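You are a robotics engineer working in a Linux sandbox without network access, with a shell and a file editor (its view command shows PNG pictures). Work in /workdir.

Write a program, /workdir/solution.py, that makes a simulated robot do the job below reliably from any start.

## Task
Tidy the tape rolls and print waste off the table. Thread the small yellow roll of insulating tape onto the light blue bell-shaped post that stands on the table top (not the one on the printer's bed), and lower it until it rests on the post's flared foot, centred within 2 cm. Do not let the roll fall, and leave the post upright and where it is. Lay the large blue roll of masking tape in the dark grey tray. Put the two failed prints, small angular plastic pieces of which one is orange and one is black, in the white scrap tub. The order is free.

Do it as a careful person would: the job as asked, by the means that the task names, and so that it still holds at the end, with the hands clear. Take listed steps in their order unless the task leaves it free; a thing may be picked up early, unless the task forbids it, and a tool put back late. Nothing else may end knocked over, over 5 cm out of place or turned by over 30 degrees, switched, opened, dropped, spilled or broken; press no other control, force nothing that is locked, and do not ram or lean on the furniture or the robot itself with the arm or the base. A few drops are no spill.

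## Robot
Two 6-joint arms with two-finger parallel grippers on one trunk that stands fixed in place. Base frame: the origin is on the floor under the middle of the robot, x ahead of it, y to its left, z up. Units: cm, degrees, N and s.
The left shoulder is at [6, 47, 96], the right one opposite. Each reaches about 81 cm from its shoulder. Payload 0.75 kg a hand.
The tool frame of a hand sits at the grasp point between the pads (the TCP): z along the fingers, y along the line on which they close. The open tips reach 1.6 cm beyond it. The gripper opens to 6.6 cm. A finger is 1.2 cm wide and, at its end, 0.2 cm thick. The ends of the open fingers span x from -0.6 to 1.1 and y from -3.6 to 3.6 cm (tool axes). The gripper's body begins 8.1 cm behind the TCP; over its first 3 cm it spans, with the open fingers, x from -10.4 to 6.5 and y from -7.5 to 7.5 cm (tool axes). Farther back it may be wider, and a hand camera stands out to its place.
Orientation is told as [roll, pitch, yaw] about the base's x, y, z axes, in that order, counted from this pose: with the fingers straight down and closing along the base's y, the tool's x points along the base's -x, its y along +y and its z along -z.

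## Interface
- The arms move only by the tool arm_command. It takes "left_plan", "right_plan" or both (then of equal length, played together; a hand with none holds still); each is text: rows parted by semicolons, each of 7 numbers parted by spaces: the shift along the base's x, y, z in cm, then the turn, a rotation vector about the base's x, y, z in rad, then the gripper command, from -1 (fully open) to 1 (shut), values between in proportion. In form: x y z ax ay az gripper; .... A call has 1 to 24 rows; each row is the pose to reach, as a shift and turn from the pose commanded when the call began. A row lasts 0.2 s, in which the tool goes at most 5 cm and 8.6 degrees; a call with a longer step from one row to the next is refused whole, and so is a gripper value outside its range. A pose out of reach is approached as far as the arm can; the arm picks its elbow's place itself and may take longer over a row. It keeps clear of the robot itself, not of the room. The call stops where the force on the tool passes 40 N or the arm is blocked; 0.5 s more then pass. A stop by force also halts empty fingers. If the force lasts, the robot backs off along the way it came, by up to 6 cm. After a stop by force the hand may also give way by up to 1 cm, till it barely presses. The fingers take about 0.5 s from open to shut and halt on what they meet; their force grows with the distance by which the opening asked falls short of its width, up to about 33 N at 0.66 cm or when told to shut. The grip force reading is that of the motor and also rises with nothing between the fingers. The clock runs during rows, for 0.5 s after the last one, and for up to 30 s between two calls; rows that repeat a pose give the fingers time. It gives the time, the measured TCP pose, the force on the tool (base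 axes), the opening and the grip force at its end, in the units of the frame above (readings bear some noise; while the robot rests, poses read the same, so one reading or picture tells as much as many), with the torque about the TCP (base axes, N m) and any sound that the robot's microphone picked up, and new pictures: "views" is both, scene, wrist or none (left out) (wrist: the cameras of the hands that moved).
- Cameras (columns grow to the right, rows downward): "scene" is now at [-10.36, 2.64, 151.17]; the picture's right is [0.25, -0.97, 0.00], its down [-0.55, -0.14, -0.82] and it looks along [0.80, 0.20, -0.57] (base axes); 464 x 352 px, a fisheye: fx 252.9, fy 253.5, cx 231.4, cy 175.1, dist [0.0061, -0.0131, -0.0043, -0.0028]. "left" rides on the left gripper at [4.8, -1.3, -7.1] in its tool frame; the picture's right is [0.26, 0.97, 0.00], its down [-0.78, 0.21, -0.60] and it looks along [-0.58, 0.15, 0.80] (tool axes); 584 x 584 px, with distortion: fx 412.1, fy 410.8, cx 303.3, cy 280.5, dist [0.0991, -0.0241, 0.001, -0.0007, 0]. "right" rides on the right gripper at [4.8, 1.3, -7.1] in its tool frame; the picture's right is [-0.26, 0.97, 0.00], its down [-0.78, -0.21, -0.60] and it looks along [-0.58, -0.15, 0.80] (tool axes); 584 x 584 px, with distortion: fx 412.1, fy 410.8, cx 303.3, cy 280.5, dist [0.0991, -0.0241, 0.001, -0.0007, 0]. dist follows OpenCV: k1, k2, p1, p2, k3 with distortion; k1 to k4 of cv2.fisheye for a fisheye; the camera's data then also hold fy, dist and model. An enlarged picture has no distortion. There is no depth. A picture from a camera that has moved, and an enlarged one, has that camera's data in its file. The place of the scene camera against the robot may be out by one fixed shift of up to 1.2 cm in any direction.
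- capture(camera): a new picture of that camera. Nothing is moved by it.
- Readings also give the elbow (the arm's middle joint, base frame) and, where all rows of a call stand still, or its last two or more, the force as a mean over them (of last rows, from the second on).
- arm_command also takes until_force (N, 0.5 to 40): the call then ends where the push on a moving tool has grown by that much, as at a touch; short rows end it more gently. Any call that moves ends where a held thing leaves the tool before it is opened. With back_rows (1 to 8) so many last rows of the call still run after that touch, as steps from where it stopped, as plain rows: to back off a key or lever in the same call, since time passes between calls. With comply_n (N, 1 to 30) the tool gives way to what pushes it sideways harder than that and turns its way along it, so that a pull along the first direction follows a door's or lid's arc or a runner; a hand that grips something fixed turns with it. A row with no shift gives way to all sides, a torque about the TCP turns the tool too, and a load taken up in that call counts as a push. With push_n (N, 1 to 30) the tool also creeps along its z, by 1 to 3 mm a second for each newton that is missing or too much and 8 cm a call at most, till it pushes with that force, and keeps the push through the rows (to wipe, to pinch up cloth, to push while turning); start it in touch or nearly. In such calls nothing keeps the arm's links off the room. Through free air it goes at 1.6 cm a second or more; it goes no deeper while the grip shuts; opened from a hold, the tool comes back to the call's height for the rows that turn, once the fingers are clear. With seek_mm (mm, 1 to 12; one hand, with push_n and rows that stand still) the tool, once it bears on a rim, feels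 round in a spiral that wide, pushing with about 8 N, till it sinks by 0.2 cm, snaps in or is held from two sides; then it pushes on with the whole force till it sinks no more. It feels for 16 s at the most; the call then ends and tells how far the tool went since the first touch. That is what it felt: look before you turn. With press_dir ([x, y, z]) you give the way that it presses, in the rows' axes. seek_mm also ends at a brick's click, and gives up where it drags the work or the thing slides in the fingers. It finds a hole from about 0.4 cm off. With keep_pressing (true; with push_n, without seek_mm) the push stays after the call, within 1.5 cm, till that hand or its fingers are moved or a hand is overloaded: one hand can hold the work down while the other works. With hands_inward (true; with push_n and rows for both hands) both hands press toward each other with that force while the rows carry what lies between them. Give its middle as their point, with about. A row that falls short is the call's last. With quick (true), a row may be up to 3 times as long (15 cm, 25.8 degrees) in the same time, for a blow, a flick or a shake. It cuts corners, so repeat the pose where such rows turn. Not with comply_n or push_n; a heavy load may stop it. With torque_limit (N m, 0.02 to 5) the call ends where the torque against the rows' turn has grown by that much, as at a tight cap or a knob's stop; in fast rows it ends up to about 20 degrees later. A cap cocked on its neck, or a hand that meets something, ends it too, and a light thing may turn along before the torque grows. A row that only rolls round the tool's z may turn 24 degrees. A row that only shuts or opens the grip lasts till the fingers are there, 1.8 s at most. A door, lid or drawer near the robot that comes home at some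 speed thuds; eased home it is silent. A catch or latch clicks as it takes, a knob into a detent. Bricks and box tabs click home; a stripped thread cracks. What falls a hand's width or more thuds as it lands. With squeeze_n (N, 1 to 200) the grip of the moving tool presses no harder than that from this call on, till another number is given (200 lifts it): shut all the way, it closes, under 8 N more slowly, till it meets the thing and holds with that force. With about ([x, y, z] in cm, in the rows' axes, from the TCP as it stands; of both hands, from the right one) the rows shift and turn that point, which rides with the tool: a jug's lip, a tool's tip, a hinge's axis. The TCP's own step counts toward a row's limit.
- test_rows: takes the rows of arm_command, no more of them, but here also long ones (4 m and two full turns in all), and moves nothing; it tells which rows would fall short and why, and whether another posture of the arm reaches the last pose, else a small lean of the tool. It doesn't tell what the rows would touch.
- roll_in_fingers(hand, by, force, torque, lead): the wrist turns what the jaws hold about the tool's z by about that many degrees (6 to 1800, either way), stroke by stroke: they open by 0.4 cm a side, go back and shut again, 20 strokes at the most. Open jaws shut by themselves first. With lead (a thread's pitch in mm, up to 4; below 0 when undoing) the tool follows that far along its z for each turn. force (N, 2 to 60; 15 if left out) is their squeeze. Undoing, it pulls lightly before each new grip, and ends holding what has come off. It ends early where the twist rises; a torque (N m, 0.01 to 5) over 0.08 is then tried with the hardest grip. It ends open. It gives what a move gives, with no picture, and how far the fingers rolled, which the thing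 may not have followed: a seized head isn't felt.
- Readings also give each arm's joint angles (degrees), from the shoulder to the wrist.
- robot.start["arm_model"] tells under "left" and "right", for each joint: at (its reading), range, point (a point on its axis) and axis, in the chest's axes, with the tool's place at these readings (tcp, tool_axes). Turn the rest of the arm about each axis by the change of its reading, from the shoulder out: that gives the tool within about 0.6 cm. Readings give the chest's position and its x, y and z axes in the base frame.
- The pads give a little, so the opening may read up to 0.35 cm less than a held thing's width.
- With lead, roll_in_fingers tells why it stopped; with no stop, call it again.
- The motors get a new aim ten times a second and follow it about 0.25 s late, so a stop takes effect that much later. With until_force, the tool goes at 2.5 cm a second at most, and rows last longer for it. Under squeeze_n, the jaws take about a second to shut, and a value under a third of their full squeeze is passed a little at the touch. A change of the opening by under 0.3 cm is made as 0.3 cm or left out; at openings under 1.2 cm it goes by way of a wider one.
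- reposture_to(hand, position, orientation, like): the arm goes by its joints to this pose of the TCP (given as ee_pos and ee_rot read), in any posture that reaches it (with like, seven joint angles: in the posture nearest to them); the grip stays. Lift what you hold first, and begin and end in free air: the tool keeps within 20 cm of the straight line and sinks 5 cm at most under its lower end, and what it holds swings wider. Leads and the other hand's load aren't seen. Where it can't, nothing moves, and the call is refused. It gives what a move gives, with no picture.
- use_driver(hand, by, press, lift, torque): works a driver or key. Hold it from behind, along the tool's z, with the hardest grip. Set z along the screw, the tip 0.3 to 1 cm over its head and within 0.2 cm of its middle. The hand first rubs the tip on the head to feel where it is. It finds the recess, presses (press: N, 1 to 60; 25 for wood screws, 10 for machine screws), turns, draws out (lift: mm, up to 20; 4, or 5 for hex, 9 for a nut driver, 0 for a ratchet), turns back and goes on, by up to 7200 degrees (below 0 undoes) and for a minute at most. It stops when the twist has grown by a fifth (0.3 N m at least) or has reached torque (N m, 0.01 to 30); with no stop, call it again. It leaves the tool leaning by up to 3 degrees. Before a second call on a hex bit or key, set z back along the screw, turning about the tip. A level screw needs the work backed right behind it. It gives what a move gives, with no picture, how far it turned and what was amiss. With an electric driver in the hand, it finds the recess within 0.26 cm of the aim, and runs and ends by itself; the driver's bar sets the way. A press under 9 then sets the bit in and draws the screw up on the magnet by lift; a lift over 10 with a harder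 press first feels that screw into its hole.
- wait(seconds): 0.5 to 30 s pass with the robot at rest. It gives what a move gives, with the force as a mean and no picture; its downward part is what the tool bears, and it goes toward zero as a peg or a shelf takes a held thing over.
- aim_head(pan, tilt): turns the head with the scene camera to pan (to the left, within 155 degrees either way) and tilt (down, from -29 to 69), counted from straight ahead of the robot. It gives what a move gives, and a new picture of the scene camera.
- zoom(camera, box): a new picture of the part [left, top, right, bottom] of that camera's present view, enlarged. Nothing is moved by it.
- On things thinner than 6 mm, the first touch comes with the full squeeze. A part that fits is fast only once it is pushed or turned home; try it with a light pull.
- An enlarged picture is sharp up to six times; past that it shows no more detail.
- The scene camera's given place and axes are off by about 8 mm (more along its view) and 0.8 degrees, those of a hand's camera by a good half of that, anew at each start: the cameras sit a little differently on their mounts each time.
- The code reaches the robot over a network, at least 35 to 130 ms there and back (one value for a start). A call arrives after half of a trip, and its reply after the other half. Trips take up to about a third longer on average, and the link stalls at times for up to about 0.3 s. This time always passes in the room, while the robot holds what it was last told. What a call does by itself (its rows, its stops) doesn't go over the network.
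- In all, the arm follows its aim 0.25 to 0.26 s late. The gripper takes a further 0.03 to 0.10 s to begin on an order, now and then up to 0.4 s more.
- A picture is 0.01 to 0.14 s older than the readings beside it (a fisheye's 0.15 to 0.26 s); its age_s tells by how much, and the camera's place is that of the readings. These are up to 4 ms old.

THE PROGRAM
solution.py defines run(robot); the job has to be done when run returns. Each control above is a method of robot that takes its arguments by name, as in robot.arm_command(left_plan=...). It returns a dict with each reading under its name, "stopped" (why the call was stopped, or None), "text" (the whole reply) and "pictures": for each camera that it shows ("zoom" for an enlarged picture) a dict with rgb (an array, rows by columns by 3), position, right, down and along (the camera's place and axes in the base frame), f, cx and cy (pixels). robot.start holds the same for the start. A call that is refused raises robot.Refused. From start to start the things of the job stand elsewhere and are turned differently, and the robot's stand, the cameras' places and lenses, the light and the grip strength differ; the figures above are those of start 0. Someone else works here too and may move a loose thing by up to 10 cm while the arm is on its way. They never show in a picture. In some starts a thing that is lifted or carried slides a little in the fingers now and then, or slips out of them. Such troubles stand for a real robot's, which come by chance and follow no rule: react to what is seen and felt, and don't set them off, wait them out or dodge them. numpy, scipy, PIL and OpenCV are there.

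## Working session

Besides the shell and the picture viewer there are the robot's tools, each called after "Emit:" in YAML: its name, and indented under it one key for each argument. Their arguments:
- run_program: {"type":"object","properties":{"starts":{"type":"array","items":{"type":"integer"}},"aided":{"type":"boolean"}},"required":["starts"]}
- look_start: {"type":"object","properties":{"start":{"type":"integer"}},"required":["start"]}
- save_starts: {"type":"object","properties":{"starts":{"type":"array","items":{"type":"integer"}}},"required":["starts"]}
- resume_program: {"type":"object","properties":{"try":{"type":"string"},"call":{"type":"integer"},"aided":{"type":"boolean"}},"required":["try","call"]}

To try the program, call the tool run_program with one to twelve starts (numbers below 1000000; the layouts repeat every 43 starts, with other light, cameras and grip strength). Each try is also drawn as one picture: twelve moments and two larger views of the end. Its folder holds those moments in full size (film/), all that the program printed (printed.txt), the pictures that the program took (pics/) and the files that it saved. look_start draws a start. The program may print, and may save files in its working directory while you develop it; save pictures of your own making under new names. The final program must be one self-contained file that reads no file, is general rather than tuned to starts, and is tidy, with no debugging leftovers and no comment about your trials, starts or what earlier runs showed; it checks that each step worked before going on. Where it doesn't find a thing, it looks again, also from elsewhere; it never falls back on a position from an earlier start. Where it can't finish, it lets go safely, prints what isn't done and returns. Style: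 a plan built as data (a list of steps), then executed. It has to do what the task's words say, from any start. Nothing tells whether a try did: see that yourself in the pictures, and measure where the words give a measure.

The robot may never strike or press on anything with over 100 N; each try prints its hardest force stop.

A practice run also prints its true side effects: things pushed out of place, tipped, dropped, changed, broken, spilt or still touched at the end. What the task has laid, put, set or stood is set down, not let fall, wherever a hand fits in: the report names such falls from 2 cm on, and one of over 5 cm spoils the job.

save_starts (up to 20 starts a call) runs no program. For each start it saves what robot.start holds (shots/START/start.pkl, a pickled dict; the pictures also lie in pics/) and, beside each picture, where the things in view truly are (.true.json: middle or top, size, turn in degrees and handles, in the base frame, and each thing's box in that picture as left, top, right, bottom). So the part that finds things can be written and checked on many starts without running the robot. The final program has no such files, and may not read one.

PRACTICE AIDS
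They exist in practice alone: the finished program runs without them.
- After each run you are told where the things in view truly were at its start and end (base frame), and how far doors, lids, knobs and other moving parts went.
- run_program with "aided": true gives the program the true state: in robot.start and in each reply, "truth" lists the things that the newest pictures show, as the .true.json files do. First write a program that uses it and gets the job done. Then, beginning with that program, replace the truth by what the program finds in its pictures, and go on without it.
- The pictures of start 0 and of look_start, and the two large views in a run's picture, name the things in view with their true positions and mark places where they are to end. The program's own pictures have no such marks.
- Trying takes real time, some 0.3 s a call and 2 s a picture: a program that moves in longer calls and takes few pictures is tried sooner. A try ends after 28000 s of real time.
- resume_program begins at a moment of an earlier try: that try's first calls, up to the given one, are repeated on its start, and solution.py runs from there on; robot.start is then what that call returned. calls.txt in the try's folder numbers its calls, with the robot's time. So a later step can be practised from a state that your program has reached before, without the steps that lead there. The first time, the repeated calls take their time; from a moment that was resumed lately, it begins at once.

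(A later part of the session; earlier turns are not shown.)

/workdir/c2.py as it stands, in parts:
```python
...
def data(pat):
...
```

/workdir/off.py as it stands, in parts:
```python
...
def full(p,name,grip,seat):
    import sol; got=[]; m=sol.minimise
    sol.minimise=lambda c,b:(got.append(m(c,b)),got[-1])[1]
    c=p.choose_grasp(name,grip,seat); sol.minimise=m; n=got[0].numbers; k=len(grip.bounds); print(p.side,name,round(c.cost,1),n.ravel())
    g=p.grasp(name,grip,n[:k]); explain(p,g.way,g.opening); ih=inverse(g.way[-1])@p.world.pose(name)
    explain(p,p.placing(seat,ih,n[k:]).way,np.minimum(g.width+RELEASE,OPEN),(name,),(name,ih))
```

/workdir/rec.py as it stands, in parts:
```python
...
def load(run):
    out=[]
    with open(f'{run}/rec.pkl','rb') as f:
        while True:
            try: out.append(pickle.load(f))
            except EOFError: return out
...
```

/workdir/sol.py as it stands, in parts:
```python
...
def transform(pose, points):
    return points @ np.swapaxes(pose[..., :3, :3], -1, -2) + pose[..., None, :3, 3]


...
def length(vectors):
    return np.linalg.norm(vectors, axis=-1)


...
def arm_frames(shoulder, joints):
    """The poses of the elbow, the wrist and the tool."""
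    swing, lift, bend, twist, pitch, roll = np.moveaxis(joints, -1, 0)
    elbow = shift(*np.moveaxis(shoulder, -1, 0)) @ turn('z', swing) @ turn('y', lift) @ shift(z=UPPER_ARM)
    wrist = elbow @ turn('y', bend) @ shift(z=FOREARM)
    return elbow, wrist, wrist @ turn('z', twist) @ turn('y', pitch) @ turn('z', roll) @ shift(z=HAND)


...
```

View /workdir/v/a.png

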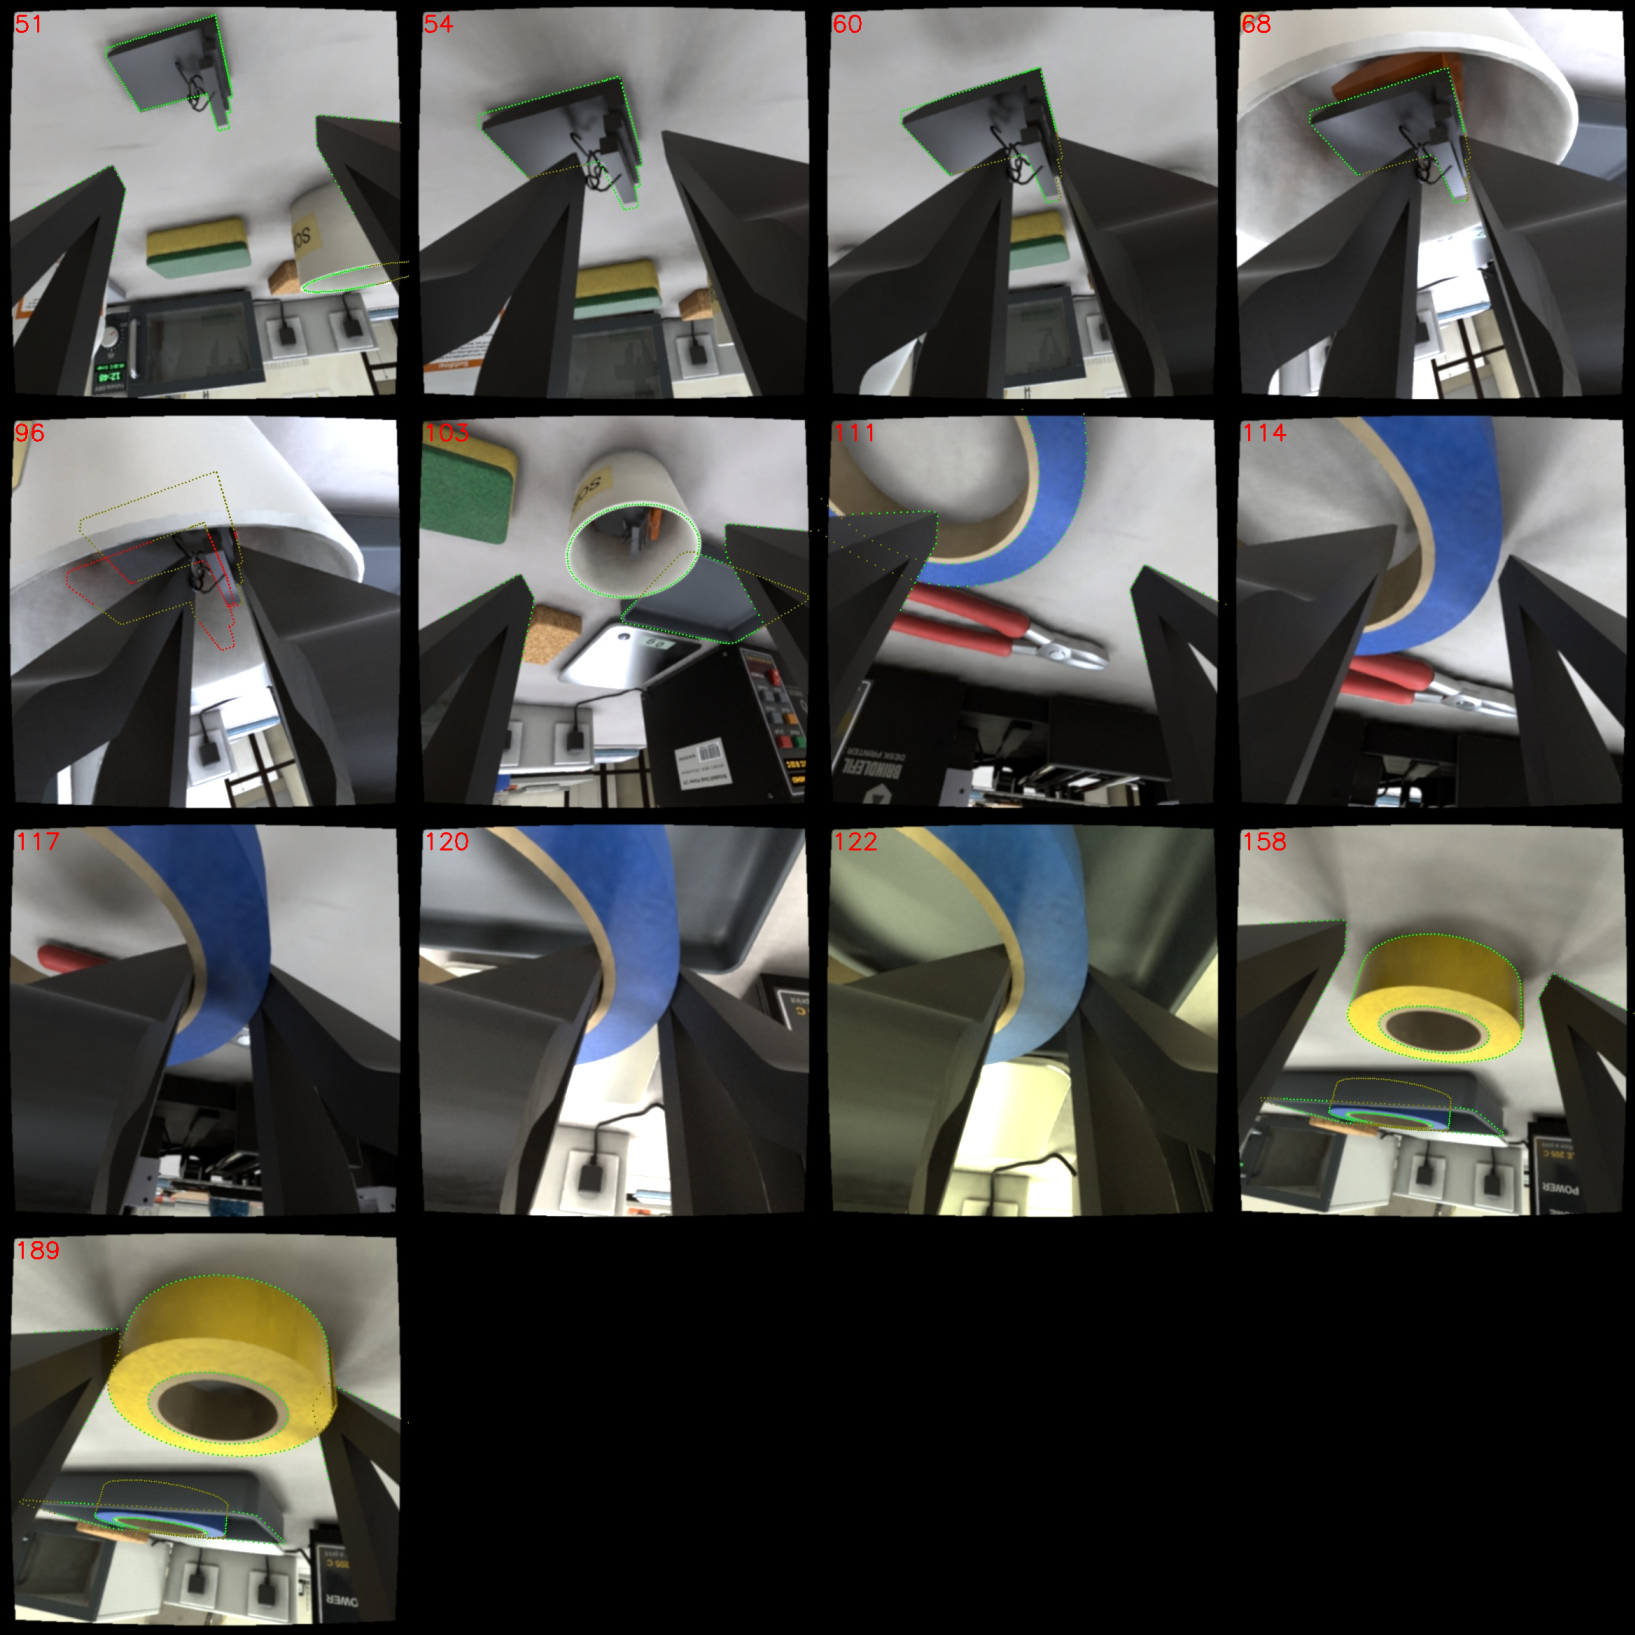

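```bash
cd /workdir; cat > plot.py <<'E'
import cv2,numpy as np
def scatter(x,y,c,w=260,h=150,title='',lim=None):
    im=np.full((h,w,3),255,np.uint8); x=np.asarray(x);y=np.asarray(y)
    if len(x)==0: return im
    x0,x1=x.min(),x.max()+1e-6; y0,y1=lim or (y.min(),y.max()+1e-6)
    X=30+(x-x0)/(x1-x0)*(w-40); Y=h-18-(y-y0)/(y1-y0)*(h-32)
    if y0<0<y1: yy=int(h-18+y0/(y1-y0)*(h-32)); cv2.line(im,(30,yy),(w,yy),(200,200,200))
    for a,b,k in zip(X,Y,c): cv2.circle(im,(int(a),int(b)),2,k,-1)
    for t,p in ((f'{y1:.1f}',(0,16)),(f'{y0:.1f}',(0,h-18)),(f'{x0:.2f}',(25,h-3)),(f'{x1:.2f}',(w-40,h-3)),(title,(60,10))): cv2.putText(im,t,p,0,0.35,(0,0,0))
    cv2.rectangle(im,(0,0),(w-1,h-1),(0,0,0)); return im
def save(rows,f='v/a.png'): cv2.imwrite(f,np.vstack([np.hstack(r) for r in rows]))
E
cat > c3.py <<'E'
from c2 import *
from plot import *
D=data(['runs/014*'])
pickle.dump(D,open('fr.pkl','wb'))
rows=[]
for i,(d,side,seq) in enumerate(D):
    q=np.array([e['q'] for e in seq]); L=np.array([e['lead'] for e in seq]); s=np.array([e['sense'] for e in seq]); dr=np.array([e['drv'] for e in seq])
    lever=(np.sin(np.radians(q[:,1]))+np.sin(np.radians(q[:,1]+q[:,2])))/1.7
    rows.append([scatter(lever[dr[:,j]],L[dr[:,j],j],[(0,0,255) if k>0 else (255,0,0) for k in s[dr[:,j],j]],title=d[-8:]+side[0]+str(j)) for j in range(6)])
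save(rows)
E
python c3.py
```

```text
(no output)
```

View /workdir/v/a.png

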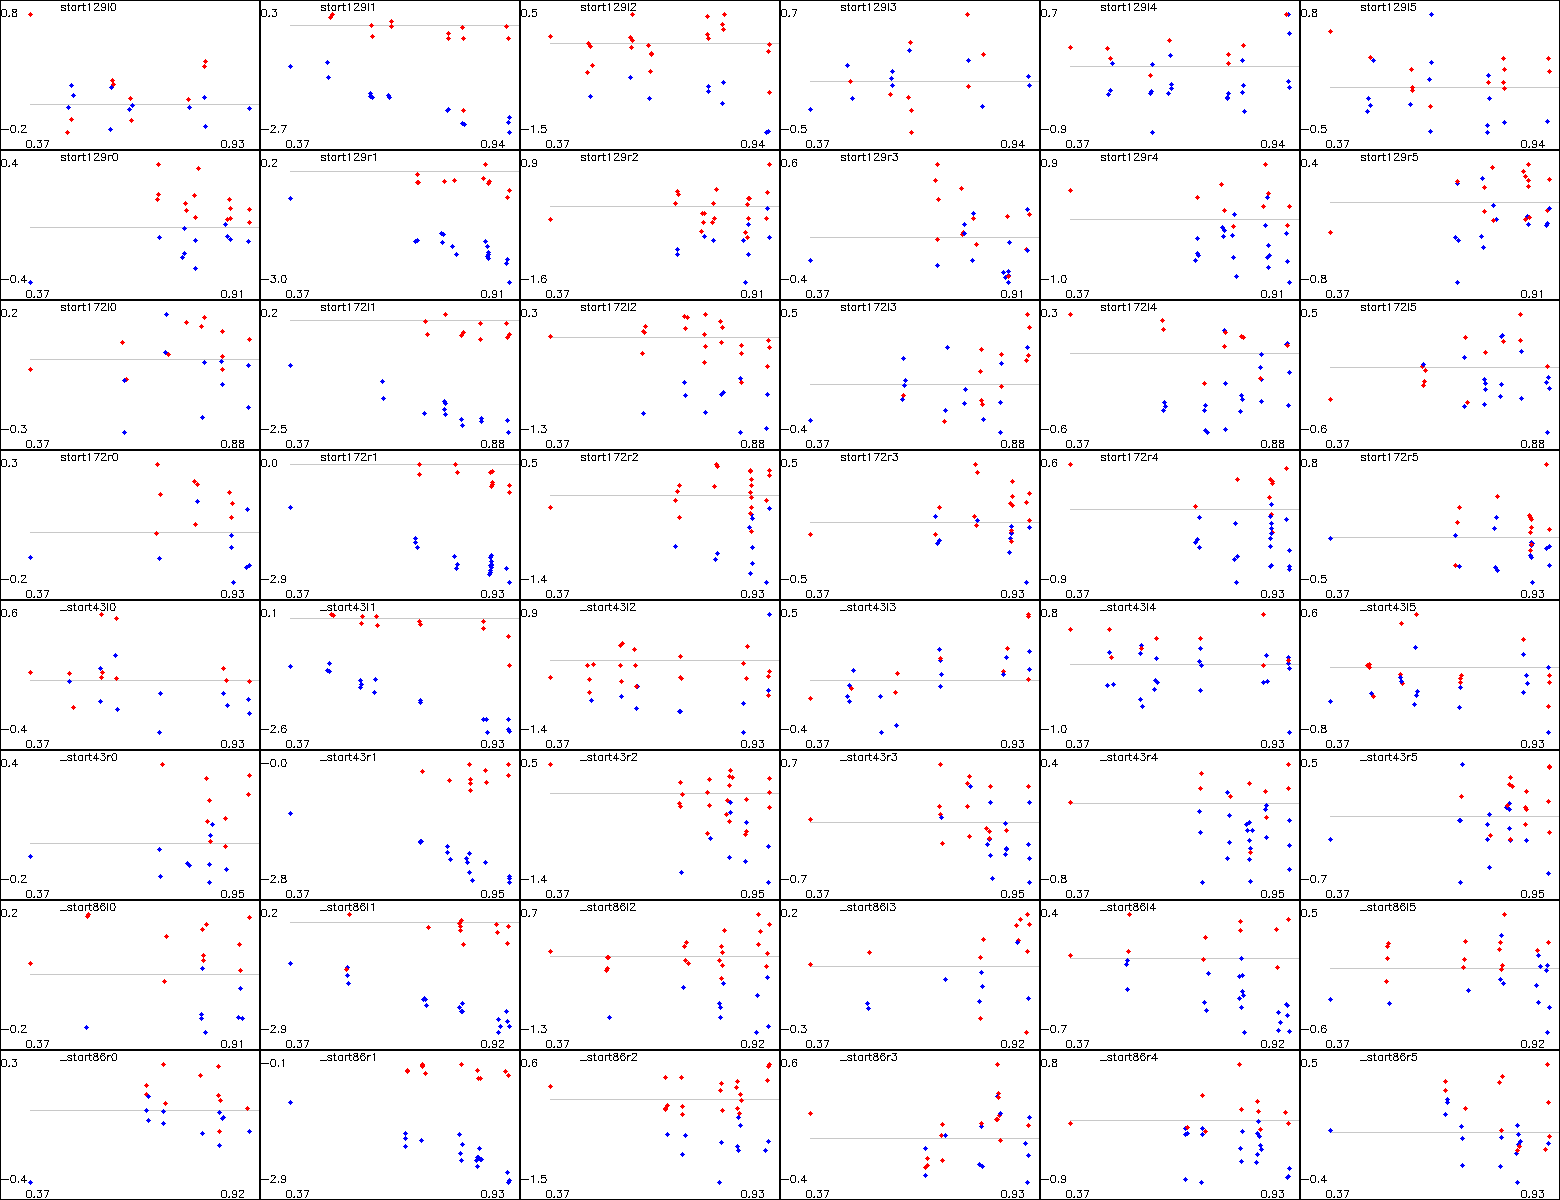

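```bash
cd /workdir; cat > c4.py <<'E'
from c2 import *
D=pickle.load(open('fr.pkl','rb'))
def jac(sh,q):
    T=arm_frames(sh,q)[2]; return (gap(arm_frames(sh,q+1e-4*np.eye(6))[2],T)/1e-4).T
def feats(q,s):
    l1=np.sin(np.radians(q[1])); l2=np.sin(np.radians(q[1]+q[2])); lever=(l1+l2)/1.7
    X=np.zeros((6,6,4))
    for j in range(6): X[j,j]=[1,s[j],lever,s[j]*lever] if j==1 else [1,s[j],0,0]
    X[2,2,2:]=[l2,0]
    return X.reshape(6,-1)
E=[dict(e,side=side,k=k,J=jac(np.array([6,47.*SIDES[side],96]),e['q'])) for k,(d,side,seq) in enumerate(D) for e in seq]
def fit(E,cart=0.1,rot=0.25,jn=np.array([.05,.1,.1,.1,.1,.1])):
    A=[];b=[]
    for e in E:
        Ji=np.linalg.inv(e['J']); R=Ji@np.diag([cart]*3+[rot]*3)**2@Ji.T+np.diag(np.where(e['drv'],jn,[.2,1,.4,.15,.2,.2])**2)
        W=np.linalg.inv(np.linalg.cholesky(R)); A.append(W@feats(e['q'],e['sense'])); b.append(W@e['lead'])
    A=np.vstack(A);b=np.hstack(b); w=np.ones(len(b))
    for _ in range(5):
        x=np.linalg.lstsq(A*w[:,None],b*w,rcond=None)[0]; w=1/np.sqrt(1+((A@x-b)/2)**2)
    return x
x=fit(E); print(x.reshape(6,4))
res=np.array([e['lead']-feats(e['q'],e['sense'])@x for e in E]); C=np.array([e['J']@r for e,r in zip(E,res)])
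print('joint rms',res.std(0),'cart rms',C.std(0),'pos pct',np.percentile(length(C[:,:3]),[50,75,90,97]))
for k in range(len(D)):
    m=np.array([e['k']==k for e in E]); print(D[k][0][-8:],D[k][1][0],res[m].mean(0),C[m].mean(0),C[m].std(0),'ac',np.array([np.corrcoef(C[m][1:,i],C[m][:-1,i])[0,1] for i in range(6)]))
for e,r,c in list(zip(E,res,C))[:32]: print(e['n'],e['q'].round().astype(int),e['dq'].round(1),'res',r.round(1),'cart',c.round(2))
E
python c4.py
```

```text
[[ 0.01  0.11  0.   -0.  ]
 [ 0.29  0.29 -1.91  0.87]
 [ 1.8   0.38 -2.26  0.  ]
 [ 0.01  0.08  0.    0.  ]
 [-0.07  0.21  0.    0.  ]
 [-0.01  0.11  0.    0.  ]]
joint rms [0.14 0.23 0.34 0.22 0.29 0.24] cart rms [0.07 0.08 0.14 0.16 0.19 0.15] pos pct [0.12 0.17 0.22 0.29]
start129 l [ 0.05 -0.07 -0.02  0.02  0.06  0.05] [ 0.01  0.05  0.06  0.01 -0.06  0.02] [0.08 0.11 0.25 0.28 0.23 0.13] ac [ 0.25  0.23 -0.02 -0.09 -0.03  0.02]
start129 r [ 0.    0.07 -0.01  0.01 -0.05 -0.05] [ 0.01  0.03 -0.03 -0.   -0.    0.05] [0.08 0.07 0.11 0.18 0.18 0.13] ac [ 0.51  0.46 -0.13  0.3   0.04 -0.1 ]
start172 l [-0.03 -0.    0.    0.04 -0.03 -0.04] [ 0.01 -0.01  0.01 -0.01 -0.04  0.  ] [0.06 0.07 0.09 0.14 0.14 0.15] ac [0.24 0.57 0.35 0.31 0.57 0.39]
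start172 r [-0.   -0.05  0.06 -0.01 -0.06 -0.01] [-0.   -0.01  0.02  0.02 -0.04 -0.01] [0.06 0.06 0.07 0.11 0.14 0.15] ac [-0.02 -0.08  0.38  0.39  0.04  0.42]
_start43 l [-0.05  0.02 -0.06  0.04  0.14 -0.12] [-0.05 -0.02  0.01  0.02  0.08  0.04] [0.07 0.09 0.12 0.12 0.15 0.14] ac [0.16 0.27 0.05 0.14 0.16 0.14]
_start43 r [ 0.03  0.01  0.   -0.04 -0.05  0.01] [-0.    0.03  0.01  0.03 -0.05  0.01] [0.09 0.08 0.1  0.14 0.18 0.17] ac [0.26 0.25 0.17 0.04 0.17 0.1 ]
_start86 l [-0.   -0.06  0.08 -0.01 -0.05  0.02] [-0.02  0.    0.   -0.01 -0.03 -0.04] [0.07 0.06 0.17 0.12 0.26 0.14] ac [-0.16  0.02 -0.05  0.32 -0.33  0.33]
_start86 r [ 0.   -0.01  0.09  0.02 -0.1   0.05] [-0.01  0.01 -0.02  0.04  0.01 -0.03] [0.06 0.06 0.09 0.16 0.15 0.17] ac [ 0.09  0.46 -0.01  0.15  0.18  0.27]
3 [-51  26  44  -4  97  16] [-51.6  41.  -36.9  -3.6 -17.4  16.4] res [ 0.2  0.2 -0.3 -0.2  0.4  0.2] cart [ 0.06  0.05 -0.02  0.13  0.23 -0.11]
4 [-51  25  51  -4  92  17] [ 0.3 -1.4  7.1 -0.  -5.1  0.6] res [ 0.2 -0.3  0.5 -0.2 -0.4  0.1] cart [ 0.06  0.12 -0.04 -0.21  0.06  0.13]
5 [-51  24  57  -4  87  18] [ 0.3 -1.5  5.7 -0.2 -4.7  0.5] res [ 0.2 -0.3  0.4 -0.1 -0.1 -0. ] cart [ 0.03  0.18  0.   -0.04  0.07  0.24]
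6 [-51  23  63  -4  81  18] [-0.  -0.4  5.8 -0.  -5.8  0.2] res [-0.1 -1.9  0.3  0.1  0.  -0.1] cart [-0.29  0.36  1.37 -1.18 -1.1   0.06]
7 [-51  25  53  -4  90  17] [-0.3  1.4 -9.9  0.2  8.6 -0.9] res [-0.1 -0.1  0.1  0.2  0.2 -0.2] cart [-0.07  0.08 -0.02  0.24  0.04  0.18]
8 [-55   4  82   7  53 -10] [ -3.8 -20.8  29.   10.9 -36.8 -27.3] res [ 0.1 -0.1  0.  -0.2 -0.1  0.2] cart [-0.02 -0.01  0.05 -0.17  0.03 -0.12]
9 [-54   4  87   7  48 -10] [ 0.7  0.1  5.2 -0.4 -5.6  0.2] res [-0.3  0.3 -0.4  0.3  0.4 -0.3] cart [-0.05 -0.13  0.    0.25  0.1   0.04]
10 [-55   4  89   8  45 -12] [-0.8  0.4  2.4  1.1 -2.6 -1.7] res [ 0.1  0.2 -0.1 -0.4  0.   0.4] cart [ 0.02 -0.06 -0.06  0.01  0.16 -0.15]
11 [-55   5  95   9  39 -13] [-0.1  0.7  5.2  1.  -5.8 -1.4] res [ 0.3  0.  -0.1 -0.6 -0.   0.9] cart [ 0.11  0.02  0.06 -0.04 -0.03 -0.28]
12 [-54   4  87   6  47 -10] [ 0.8 -1.2 -7.8 -2.8  8.1  3.7] res [-0.1 -0.1 -0.1  0.4  0.2 -0.3] cart [-0.    0.08  0.11  0.1  -0.16  0.16]
13 [-46 -11  90   6  74 -12] [  8.3 -14.8   3.   -0.4  26.7  -2.1] res [-0.4  0.3 -0.5  0.2  0.1 -0.1] cart [ 0.03 -0.21  0.11  0.09 -0.15 -0.18]
14 [-47 -10  95   6  69 -13] [-0.5  0.7  5.   0.3 -5.4 -1.1] res [ 0.2  0.2 -0.3 -0.1  0.3  0.4] cart [ 0.08  0.03  0.05  0.22  0.09 -0.15]
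15 [-47 -12  99   6  66 -13] [-0.2 -1.4  3.6  0.1 -2.5 -0.3] res [ 0.1 -0.   0.1 -0.  -0.1 -0. ] cart [ 0.02  0.02 -0.01 -0.09 -0.02  0.07]
16 [-47 -11 104   6  60 -14] [ 0.3  0.7  5.9  0.1 -6.1 -0.7] res [-0.3  0.1  0.   0.2 -0.1 -0.1] cart [-0.03 -0.08 -0.05  0.16 -0.11 -0.21]
17 [-47 -11  96   6  69 -13] [-0.6  0.1 -8.6  0.3  8.4  0.3] res [ 0.3 -0.1 -0.1 -0.1 -0.   0.2] cart [ 0.09  0.08  0.07 -0.08 -0.09  0.06]
18 [-60  39  33  -1  65   2] [-13.2  50.2 -62.8  -7.6  -4.   15.4] res [ 0.1  0.  -0.7  0.1  1.   0.2] cart [ 0.02  0.2   0.26  0.39 -0.09 -0.06]
19 [-61  38  42  -1  59   2] [-0.2 -1.7  8.5 -0.1 -5.5  0.5] res [ 0.2  0.2 -0.8 -0.1  0.7  0.1] cart [0.14 0.08 0.17 0.14 0.12 0.1 ]
20 [-61  37  45  -2  56   3] [ 0.  -0.4  3.5 -0.4 -3.2  0.1] res [ 0.1 -0.1  0.   0.  -0.   0.1] cart [ 0.11  0.1   0.12 -0.05 -0.14  0.06]
21 [-61  36  52  -2  49   3] [-0.1 -1.   7.1  0.1 -6.7 -0. ] res [ 0.1  0.1 -0.1 -0.1  0.1  0.1] cart [ 0.06  0.01 -0.06  0.06  0.07  0.03]
22 [-61  37  43  -2  58   2] [-0.   0.5 -9.5  0.1  8.4 -0.2] res [-0.1  0.3 -0.7  0.2  0.6 -0.2] cart [-0.01 -0.06  0.01  0.22  0.13  0.11]
23 [-39   0  84  -5  57   8] [ 21.8 -37.   41.7  -3.3  -0.4   5.8] res [ 0.  -0.2  0.1  0.   0.3 -0.1] cart [-0.12  0.14  0.01  0.1   0.19  0.12]
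24 [-39  -1  90  -5  53   8] [-0.2 -0.8  5.7  0.1 -4.4 -0.1] res [ 0.3 -0.2  0.2 -0.3 -0.1  0.3] cart [ 0.02  0.11  0.01 -0.16  0.    0.04]
25 [-39  -1  94  -6  49   9] [ 0.6  0.3  3.6 -1.3 -3.7  1.5] res [ 0.1 -0.   0.   0.1 -0.1  0.1] cart [ 0.07  0.06  0.01  0.08 -0.17  0.01]
26 [-39   0  98  -6  44  10] [ 0.   0.8  4.4 -0.3 -5.2  0.7] res [-0.  -0.3  0.5  0.2 -0.6 -0.1] cart [-0.03  0.06 -0.06 -0.13 -0.37  0.08]
27 [-39  -1  91  -5  52   9] [-0.3 -1.2 -7.3  1.3  7.6 -1.5] res [-0.1 -0.2  0.3 -0.2 -0.3 -0.1] cart [-0.13 -0.07  0.03 -0.35 -0.01 -0.03]
28 [-51  20  57  13  75 -26] [-11.8  21.5 -33.8  18.   23.4 -34.3] res [ 0.1 -0.1  0.1 -0.1  0.   0.2] cart [-0.02  0.06  0.04 -0.    0.04 -0.15]
29 [-51  19  63  13  70 -27] [ 0.1 -0.9  6.2  0.1 -5.  -0.8] res [-0.  -0.   0.1  0.1 -0.1  0. ] cart [-0.   -0.   -0.06  0.08 -0.06 -0.05]
30 [-50  19  68  13  66 -27] [ 0.3 -0.7  4.3  0.1 -3.6 -0.5] res [-0.1 -0.   0.2  0.4 -0.2 -0.3] cart [ 0.03  0.04 -0.07  0.16 -0.23  0.15]
31 [-50  19  73  14  61 -29] [-0.1 -0.1  5.6  0.8 -5.6 -1.8] res [ 0.  -0.1  0.5  0.6 -0.2 -0.3] cart [ 0.04  0.2  -0.23  0.42 -0.17  0.24]
32 [-50  19  64  14  69 -27] [-0.   0.6 -8.8 -0.3  8.4  1.7] res [-0.1  0.   0.   0.3 -0.1 -0. ] cart [ 0.04 -0.    0.02  0.11 -0.25 -0.02]
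33 [ -1 -16  81   0 114  -1] [ 49.6 -35.5  17.  -13.2  45.   26.5] res [ 0.6 -0.  -0.  -0.2  0.1  0.5] cart [-0.05  0.15  0.02 -0.16  0.08  0.08]
34 [ 54   9  76  11  55 -17] [ 54.4  24.8  -5.6  11.1 -59.6 -17. ] res [ 0.3  0.  -0.1 -0.1 -0.   0.3] cart [-0.16  0.14  0.06  0.09  0.03  0.05]
```

```bash
cd /workdir; cat > c5.py <<'E'
from c2 import *
D=data(['runs/01[0-4]*'])
def jac(sh,q):
    T=arm_frames(sh,q)[2]; return (gap(arm_frames(sh,q+1e-4*np.eye(6))[2],T)/1e-4).T
def levers(q,back):
    tools=arm_frames(np.zeros(3),q+np.r_[np.zeros((1,6)),1e-3*np.eye(6)])[2]
    z=transform(tools,np.array([[0,0,-back]]))[:,0,2]
    return -np.degrees(z[1:]-z[0])/1e-3/50
def feats(e,back):
    q,s=e['q'],e['sense']; L=levers(q,back); Lt=levers(q,0)*e['load']
    X=np.zeros((6,6,5))
    for j in range(6): X[j,j]=[s[j],L[j],s[j]*abs(L[j])*(j in (1,2)),Lt[j]*(j in (1,2,4)),s[j]*abs(Lt[j])*(j==1)] if j in (1,2,4) else [s[j],0,0,0,0]
    return X.reshape(6,-1)
E=[dict(e,side=side,k=k,load=float('013' in d and side=='left' and 1.6<e['w']<1.9),J=jac(np.array([6,47.*SIDES[side],96]),e['q'])) for k,(d,side,seq) in enumerate(D) for e in seq]
print(sum(e['load'] for e in E))
def fit(E,back,cart=0.08,rot=0.15,jn=np.array([.05,.1,.1,.1,.1,.1])):
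    A=[];b=[]
    for e in E:
        Ji=np.linalg.inv(e['J']); R=Ji@np.diag([cart]*3+[rot]*3)**2@Ji.T+np.diag(np.where(e['drv'],jn,[.2,1,.4,.15,.2,.2])**2)
        W=np.linalg.inv(np.linalg.cholesky(R)); A.append(W@feats(e,back)); b.append(W@e['lead'])
    A=np.vstack(A);b=np.hstack(b); w=np.ones(len(b))
    for _ in range(8):
        x=np.linalg.lstsq(A*w[:,None],b*w,rcond=None)[0]; w=1/np.sqrt(1+((A@x-b)/2)**2)
    return x,np.mean(np.log1p(((A@x-b)/2)**2))
for back in (0,8,12,16,20):
    x,c=fit(E,back); res=np.array([e['lead']-feats(e,back)@x for e in E]); C=np.array([e['J']@r for e,r in zip(E,res)])
    print(back,round(c,4),np.percentile(length(C[:,:3]),[50,75,90,97]))
back=14
x,c=fit(E,back); print(x.reshape(6,5)); res=np.array([e['lead']-feats(e,back)@x for e in E]); C=np.array([e['J']@r for e,r in zip(E,res)])
for k in range(len(D)):
    m=np.array([e['k']==k for e in E]); print(D[k][0][-12:],D[k][1][0],m.sum(),np.median(res[m],0),np.median(C[m],0)[:3],np.percentile(length(C[m][:,:3]),[50,90]))
for e,r,c in zip(E,res,C):
    if e['load']: print(e['n'],e['q'].round(),e['lead'],c[:3])
E
python c5.py
```

```text
10.0
0 0.161 [0.15 0.22 0.32 0.49]
8 0.1544 [0.14 0.21 0.29 0.46]
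12 0.1525 [0.14 0.2  0.28 0.46]
16 0.1522 [0.14 0.2  0.28 0.46]
20 0.1544 [0.14 0.2  0.29 0.47]
[[ 0.12  0.    0.    0.    0.  ]
 [ 0.18 -1.4   0.93 -0.02 -0.  ]
 [ 0.55 -0.62 -0.27 -0.67  0.  ]
 [ 0.07  0.    0.    0.    0.  ]
 [ 0.2  -1.61  0.    1.35  0.  ]
 [ 0.09  0.    0.    0.    0.  ]]
s/010_start2 l 10 [-0.01 -0.2  -0.06 -0.05 -0.01  0.08] [-0.02  0.    0.1 ] [0.13 0.34]
s/010_start2 r 19 [-0.02 -0.03  0.04 -0.01  0.13 -0.02] [-0.02 -0.03  0.01] [0.12 0.23]
/011_start46 l 3 [-0.06 -0.06  0.11 -0.15 -0.    0.11] [-0.05 -0.02 -0.03] [0.09 0.11]
/011_start46 r 4 [-0.08 -0.03  0.16  0.08 -0.11  0.02] [-0.03 -0.02 -0.06] [0.11 0.19]
/011_start48 l 3 [ 0.14 -0.13  0.   -0.13  0.07  0.  ] [0.04 0.08 0.05] [0.2  0.22]
/011_start48 r 4 [-0.06  0.14 -0.06  0.06 -0.09 -0.05] [ 0.12 -0.01 -0.03] [0.14 0.18]
/011_start52 l 3 [ 0.64  0.   -0.04  0.02 -0.03  0.51] [ 0.03  0.17 -0.01] [0.2  0.26]
/011_start52 r 4 [-0.08 -0.3   0.53  0.09 -0.22 -0.05] [-0.07 -0.12 -0.02] [0.17 0.39]
/011_start57 l 3 [ 0.    0.08  0.18 -0.02 -0.24  0.04] [ 0.09  0.06 -0.12] [0.3  0.36]
/011_start57 r 4 [-0.02  0.14 -0.16  0.05 -0.1  -0.01] [0.04 0.03 0.05] [0.16 0.25]
/011_start58 l 3 [ 0.2   0.08 -0.15 -0.05 -0.04  0.12] [0.03 0.06 0.04] [0.15 0.16]
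/011_start58 r 4 [-0.1   0.8  -1.75  0.14  0.69  0.07] [0.16 0.11 0.18] [0.26 0.34]
/011_start59 l 3 [-0.01  0.16 -0.19 -0.06  0.09  0.01] [ 0.03 -0.04  0.02] [0.09 0.11]
/011_start59 r 4 [ 0.01  0.02 -0.22 -0.02 -0.01  0.04] [-0.03  0.    0.05] [0.17 0.21]
/011_start69 l 3 [ 0.04  0.03  0.06  0.09 -0.14  0.05] [ 0.05 -0.03 -0.04] [0.11 0.11]
/011_start69 r 4 [-0.07  0.2  -0.18 -0.02  0.02  0.06] [ 0.09  0.01 -0.03] [0.15 0.17]
/011_start77 l 3 [ 0.04 -0.21  0.43  0.06 -0.28  0.09] [ 0.05 -0.03 -0.13] [0.17 0.21]
/011_start77 r 4 [ 0.    0.04 -0.04  0.05  0.01  0.13] [-0.06  0.12 -0.08] [0.23 0.35]
/011_start81 l 3 [-0.15  0.19  0.06  0.03 -0.04 -0.16] [-0.02 -0.11 -0.02] [0.15 0.21]
/011_start81 r 4 [-0.    0.01  0.01  0.    0.02  0.03] [ 0.01 -0.01  0.01] [0.18 0.2 ]
/011_start83 l 3 [-0.06 -0.03  0.35 -0.03 -0.32 -0.04] [-0.02 -0.06 -0.04] [0.08 0.18]
/011_start83 r 4 [ 0.15  0.27 -0.13 -0.07 -0.02  0.12] [ 0.08  0.1  -0.05] [0.21 0.24]
s/012_start1 r 31 [ 0.   -0.06  0.05  0.07  0.   -0.05] [0.01 0.01 0.08] [0.17 0.31]
s/013_start1 l 14 [ 0.05  0.07  0.07 -0.01  0.04 -0.01] [0.   0.03 0.02] [0.14 0.44]
s/013_start1 r 49 [-0.01  0.02  0.26  0.01 -0.12  0.01] [-0.04 -0.04 -0.07] [0.21 0.84]
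014_start129 l 31 [ 0.08  0.    0.02  0.03  0.01 -0.02] [ 0.05  0.06 -0.02] [0.13 0.24]
014_start129 r 31 [ 0.02  0.08  0.02  0.02  0.03 -0.06] [ 0.02  0.04 -0.01] [0.14 0.24]
014_start172 l 31 [-0.03 -0.04  0.01  0.06 -0.01 -0.08] [0.01 0.   0.01] [0.11 0.23]
014_start172 r 31 [ 0.   -0.07  0.06 -0.02 -0.06 -0.01] [-0.01 -0.02  0.03] [0.1  0.18]
/014_start43 l 31 [-0.06  0.09 -0.1   0.04  0.25 -0.19] [-0.03 -0.03 -0.01] [0.16 0.24]
/014_start43 r 31 [ 0.01  0.03 -0.04 -0.13  0.05  0.02] [-0.03  0.04  0.01] [0.15 0.25]
/014_start86 l 31 [-0.03 -0.06  0.01 -0.01 -0.08  0.  ] [0.01 0.01 0.02] [0.09 0.18]
/014_start86 r 31 [ 0.04 -0.01  0.    0.04 -0.11  0.05] [-0.01  0.03  0.  ] [0.09 0.2 ]
116 [-0. 13. 97.  0. 53.  0.] [-0.06 -2.22 -0.88 -0.    0.35 -0.24] [-0.19  0.02  0.02]
119 [-28.  56.  23.   5.  85. -21.] [ 0.03 -0.2  -0.85  0.12  0.34 -0.17] [-0.01  0.2  -0.41]
121 [-28.  56.  34.   6.  78. -21.] [ 0.13 -2.8  -0.66  0.06  0.33 -0.14] [-0.08  0.05  0.05]
123 [-28.  57.  22.   6.  86. -21.] [-0.02 -0.98 -0.04 -0.19 -0.49  0.  ] [-0.02  0.07 -0.01]
124 [-28.  55.  33.   6.  77. -21.] [ 0.16 -2.61 -1.02  0.07  0.33 -0.04] [0.04 0.03 0.07]
126 [-28.  56.  25.   6.  84. -21.] [-0.13  0.12 -2.45 -0.21  1.15  0.19] [ 0.01 -0.07  0.15]
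127 [-28.  55.  31.   6.  79. -21.] [-0.06 -2.02 -0.88 -0.1  -0.09  0.13] [ 0.1  -0.06 -0.6 ]
129 [-28.  57.  24.   5.  85. -20.] [ 0.08 -0.27 -1.49  0.1   0.36 -0.29] [ 0.05 -0.    0.04]
130 [-28.  55.  32.   6.  78. -21.] [-0.17 -2.58 -1.07  0.16  0.18 -0.1 ] [ 0.06 -0.06  0.08]
132 [-28.  57.  22.   6.  86. -21.] [-0.02 -0.89 -0.1  -0.1  -0.65  0.22] [ 0.06  0.07 -0.05]
```

```bash
cd /workdir; cat off.py b4.py b5.py; cat runs/013_start1/log.txt | cut -c1-170 | sed -n '1,40p'
```

```text
from sol import *
import pickle,time
np.set_printoptions(precision=1,suppress=True,linewidth=200)
LAY=pickle.load(open('/workdir/layouts.pkl','rb'))
TN={'light blue printed post':'post','masking tape':'masking tape','insulating tape':'insulating tape','scrap tub':'tub','finished parts tray':'tray'}
class Fake:
    start={f'{s}_{k}':v for s,y in (('left',47),('right',-47)) for k,v in (('ee_pos',[23,y,118]),('ee_rot',[0,0,0]),('grip_width',6.6))}
def build(s):
    arms={k:Arm(Fake,k) for k in SIDES}; W=World(arms); pr=['orange print','black print']; d=None
    for t in LAY[s]:
        c=t['centre']
        if t['name'] in TN: W.put(TN[t['name']],'table',shift(c[0],c[1],90)@turn('z',t['yaw']),[0]*6)
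        if t['name']=='failed print' and pr: W.put(pr.pop(0),'table',shift(c[0],c[1],90)@turn('z',t['yaw'])@shift(y=-0.2),[0]*6)
        if t['name']=='stop key': d=(c[0]-65.4,c[1]-25.7)
        if t['name']=='bed cleaner spray': d=(c[0]-57,c[1]+34)
    if d is None: d=(0,-25)
    room=Room(W); cells=grid((10,90),(-70,75),1.0); room.origin=np.r_[cells[0,0],90]; x=cells[...,0]-d[0]; y=cells[...,1]-d[1]
    H=np.full(x.shape,-1.)
    for x0,x1,y0,y1,h in ((64,99,22,70,30),(51,63,-40,-28,23),(52,64,-25,-14,3),(52,60,33,49,3),(67,86,2,19,2),(68,80,-7,-1,3)): H[(x>=x0)&(x<=x1)&(y>=y0)&(y<=y1)]=h
    bare=(H<0)&(x>19)
    for n in W.things:
        p=transform(inverse(W.pose(n)),np.c_[cells.reshape(-1,2),np.full(x.size,90.2)])
        m=(loft_distance(KINDS[n].shape.lofts[0],p)<1).reshape(x.shape); bare&=~m; H[ndimage.binary_dilation(m)]=-1
    solid=np.arange(40)<=H[...,None]
    room.field=ndimage.distance_transform_edt(~solid)-ndimage.distance_transform_edt(solid); room.bare=ndimage.distance_transform_edt(bare)
    return W,room,{k:Planner(W,room,k) for k in SIDES}
def explain(p,tools,opening,ignore=(),load=None):
    for T in tools:
        T=T.reshape(1,4,4); j=p.world.joints_for(p.side,T)
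        f=p.fingers+np.reshape(opening,(-1,1,1))/2*np.sign(p.fingers)*(0,1,0)
        sets={'palm':(transform(T,p.palm),0),'fing':(transform(T,f),0),'limb':(np.concatenate([transform(T,np.outer([-13,-16,-20],(0,0,1))),transform(p.world.frames(p.side,j)[1],np.outer(np.arange(-30,0,3),(0,0,1)))],-2),3.5)}
        if load: sets['load']=(transform(T@load[1],p.skins[load[0]]),0)
        print('   ',place_of(T)[0],j[0].round(),' '.join(f"{k}:{n[:4]}={d[0]-r:.2f}" for k,(pt,r) in sets.items() for n,d in p.room.distances(pt,ignore,7).items() if d[0]-r<2.5))
def full(p,name,grip,seat):
    import sol; got=[]; m=sol.minimise
    sol.minimise=lambda c,b:(got.append(m(c,b)),got[-1])[1]
    c=p.choose_grasp(name,grip,seat); sol.minimise=m; n=got[0].numbers; k=len(grip.bounds); print(p.side,name,round(c.cost,1),n.ravel())
    g=p.grasp(name,grip,n[:k]); explain(p,g.way,g.opening); ih=inverse(g.way[-1])@p.world.pose(name)
    explain(p,p.placing(seat,ih,n[k:]).way,np.minimum(g.width+RELEASE,OPEN),(name,),(name,ih))
from off import *
import sys
for s in map(int,sys.argv[1:]):
    W,room,P=build(s); o=[]
    for name,grip,seat in (('orange print',OnPrint,InTub(.8)),('black print',OnPrint,InTub(2)),('masking tape',ByWall,InTray),('insulating tape',AcrossRoll,OverPost)):
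        t0=time.time(); c={k:P[k].choose_grasp(name,grip,seat) for k in SIDES}; b=min(c,key=lambda k:c[k].cost)
        o.append(f"{name[:3]} {c['left'].cost:5.1f} {c['right'].cost:5.1f} {c[b].numbers.ravel()[:2].round(0 if grip!=OnPrint else 1).astype(int)}")
    print(s,' | '.join(o),flush=True)
from off import *
W,room,P=build(0)
import cProfile,pstats
full(P['left'],'insulating tape',AcrossRoll,OverPost)
full(P['left'],'masking tape',ByWall,InTray)
cProfile.run("full(P['right'],'orange print',OnPrint,InTub(.8))",'/tmp/prof')
pstats.Stats('/tmp/prof').sort_stats('tottime').print_stats(8)
  6   look h 
  6    search post True 1.00 [39.7 13.5 90.0] yaw 0
  6    search masking tape True 1.00 [47.0 41.9 89.9] yaw -0
  6    search insulating tape True 0.89 [44.4 25.5 89.9] yaw -0
  6    search orange print True 1.00 [34.6 -5.5 89.9] yaw 5
  6    search tub True 1.00 [53.7 -2.0 89.9] yaw 0
  6    search tray True 0.87 [60.6 15.1 89.8] yaw 92
  6    search black print True 0.99 [37.4 -13.9 89.8] yaw -80
  6 grasp left orange print 4.4 [3.3 21.4 1.1]
  6 grasp right orange print 3.2 [1.3 4.1 0.2]
  6 park left
  6 inspect right tub
  7   travel r [47.5 -7.4 106.3] err [-0.33 0.26 0.60] 0.7deg q [44 44 32 -0 84 1] w 6.60
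  8   look r fing+0.90/3 tub+1.00/2 tray+0.93/1
  8 inspect right orange print
  9   travel r [32.4 -7.2 105.1] err [-0.02 -0.06 -0.27] 0.4deg q [57 36 46 0 101 -1] w 6.60
 10   look r fing+0.93/1 post+1.00/2 mask+1.00/1 insu+1.00/4 oran+0.99/7 tub+1.00/2 tray+0.89/2 blac+0.97/4
 10 grasp right orange print 3.0 [1.2 13.5 0.5]
 11   travel r [32.2 -5.2 97.0] err [0.42 -0.17 -0.05] 0.2deg q [54 32 68 9 72 -45] w 6.60
 12    search orange print True 0.98 [39.0 -0.5 89.9] yaw 7
 12   look r fing+0.76/1 post+1.00/3 mask+1.00/2 insu+1.00/2 oran NO0.00/0
 12 TROUBLE the way to the orange print has changed
 12 recover left
 13   grip 6.6 -> 6.60
 13 park left
 13 recover right
 14   grip 6.6 -> 6.60
 14 park right
 18   look h post+0.99/4 mask+1.00/3 insu+0.95/16 oran+0.99/9 tub+1.00/1 tray+0.89/1 blac+0.99/3
 18 grasp left orange print 4.0 [3.8 13.9 0.7]
 18 grasp right orange print 3.0 [1.6 17.7 0.1]
 18 park left
 18 inspect right tub
 19   travel r [46.8 -7.2 106.4] err [0.49 -0.02 -0.87] 0.6deg q [45 45 32 -1 86 0] w 6.60
 20   look r fing+0.98/1 tub+1.00/2 tray+0.96/1
 20 inspect right orange print
 21   travel r [36.5 -3.8 104.6] err [-0.15 -0.13 0.30] 0.3deg q [55 45 31 0 99 -1] w 6.60
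 22   look r fing+0.89/1 post+1.00/2 oran+0.99/4 tub+1.00/1 tray+0.83/1
 22 grasp right orange print 3.0 [1.3 15.3 -0.5]
 23   travel r [37.7 -1.0 97.0] err [-0.11 0.06 -0.05] 0.3deg q [52 46 46 11 78 -48] w 6.60
```

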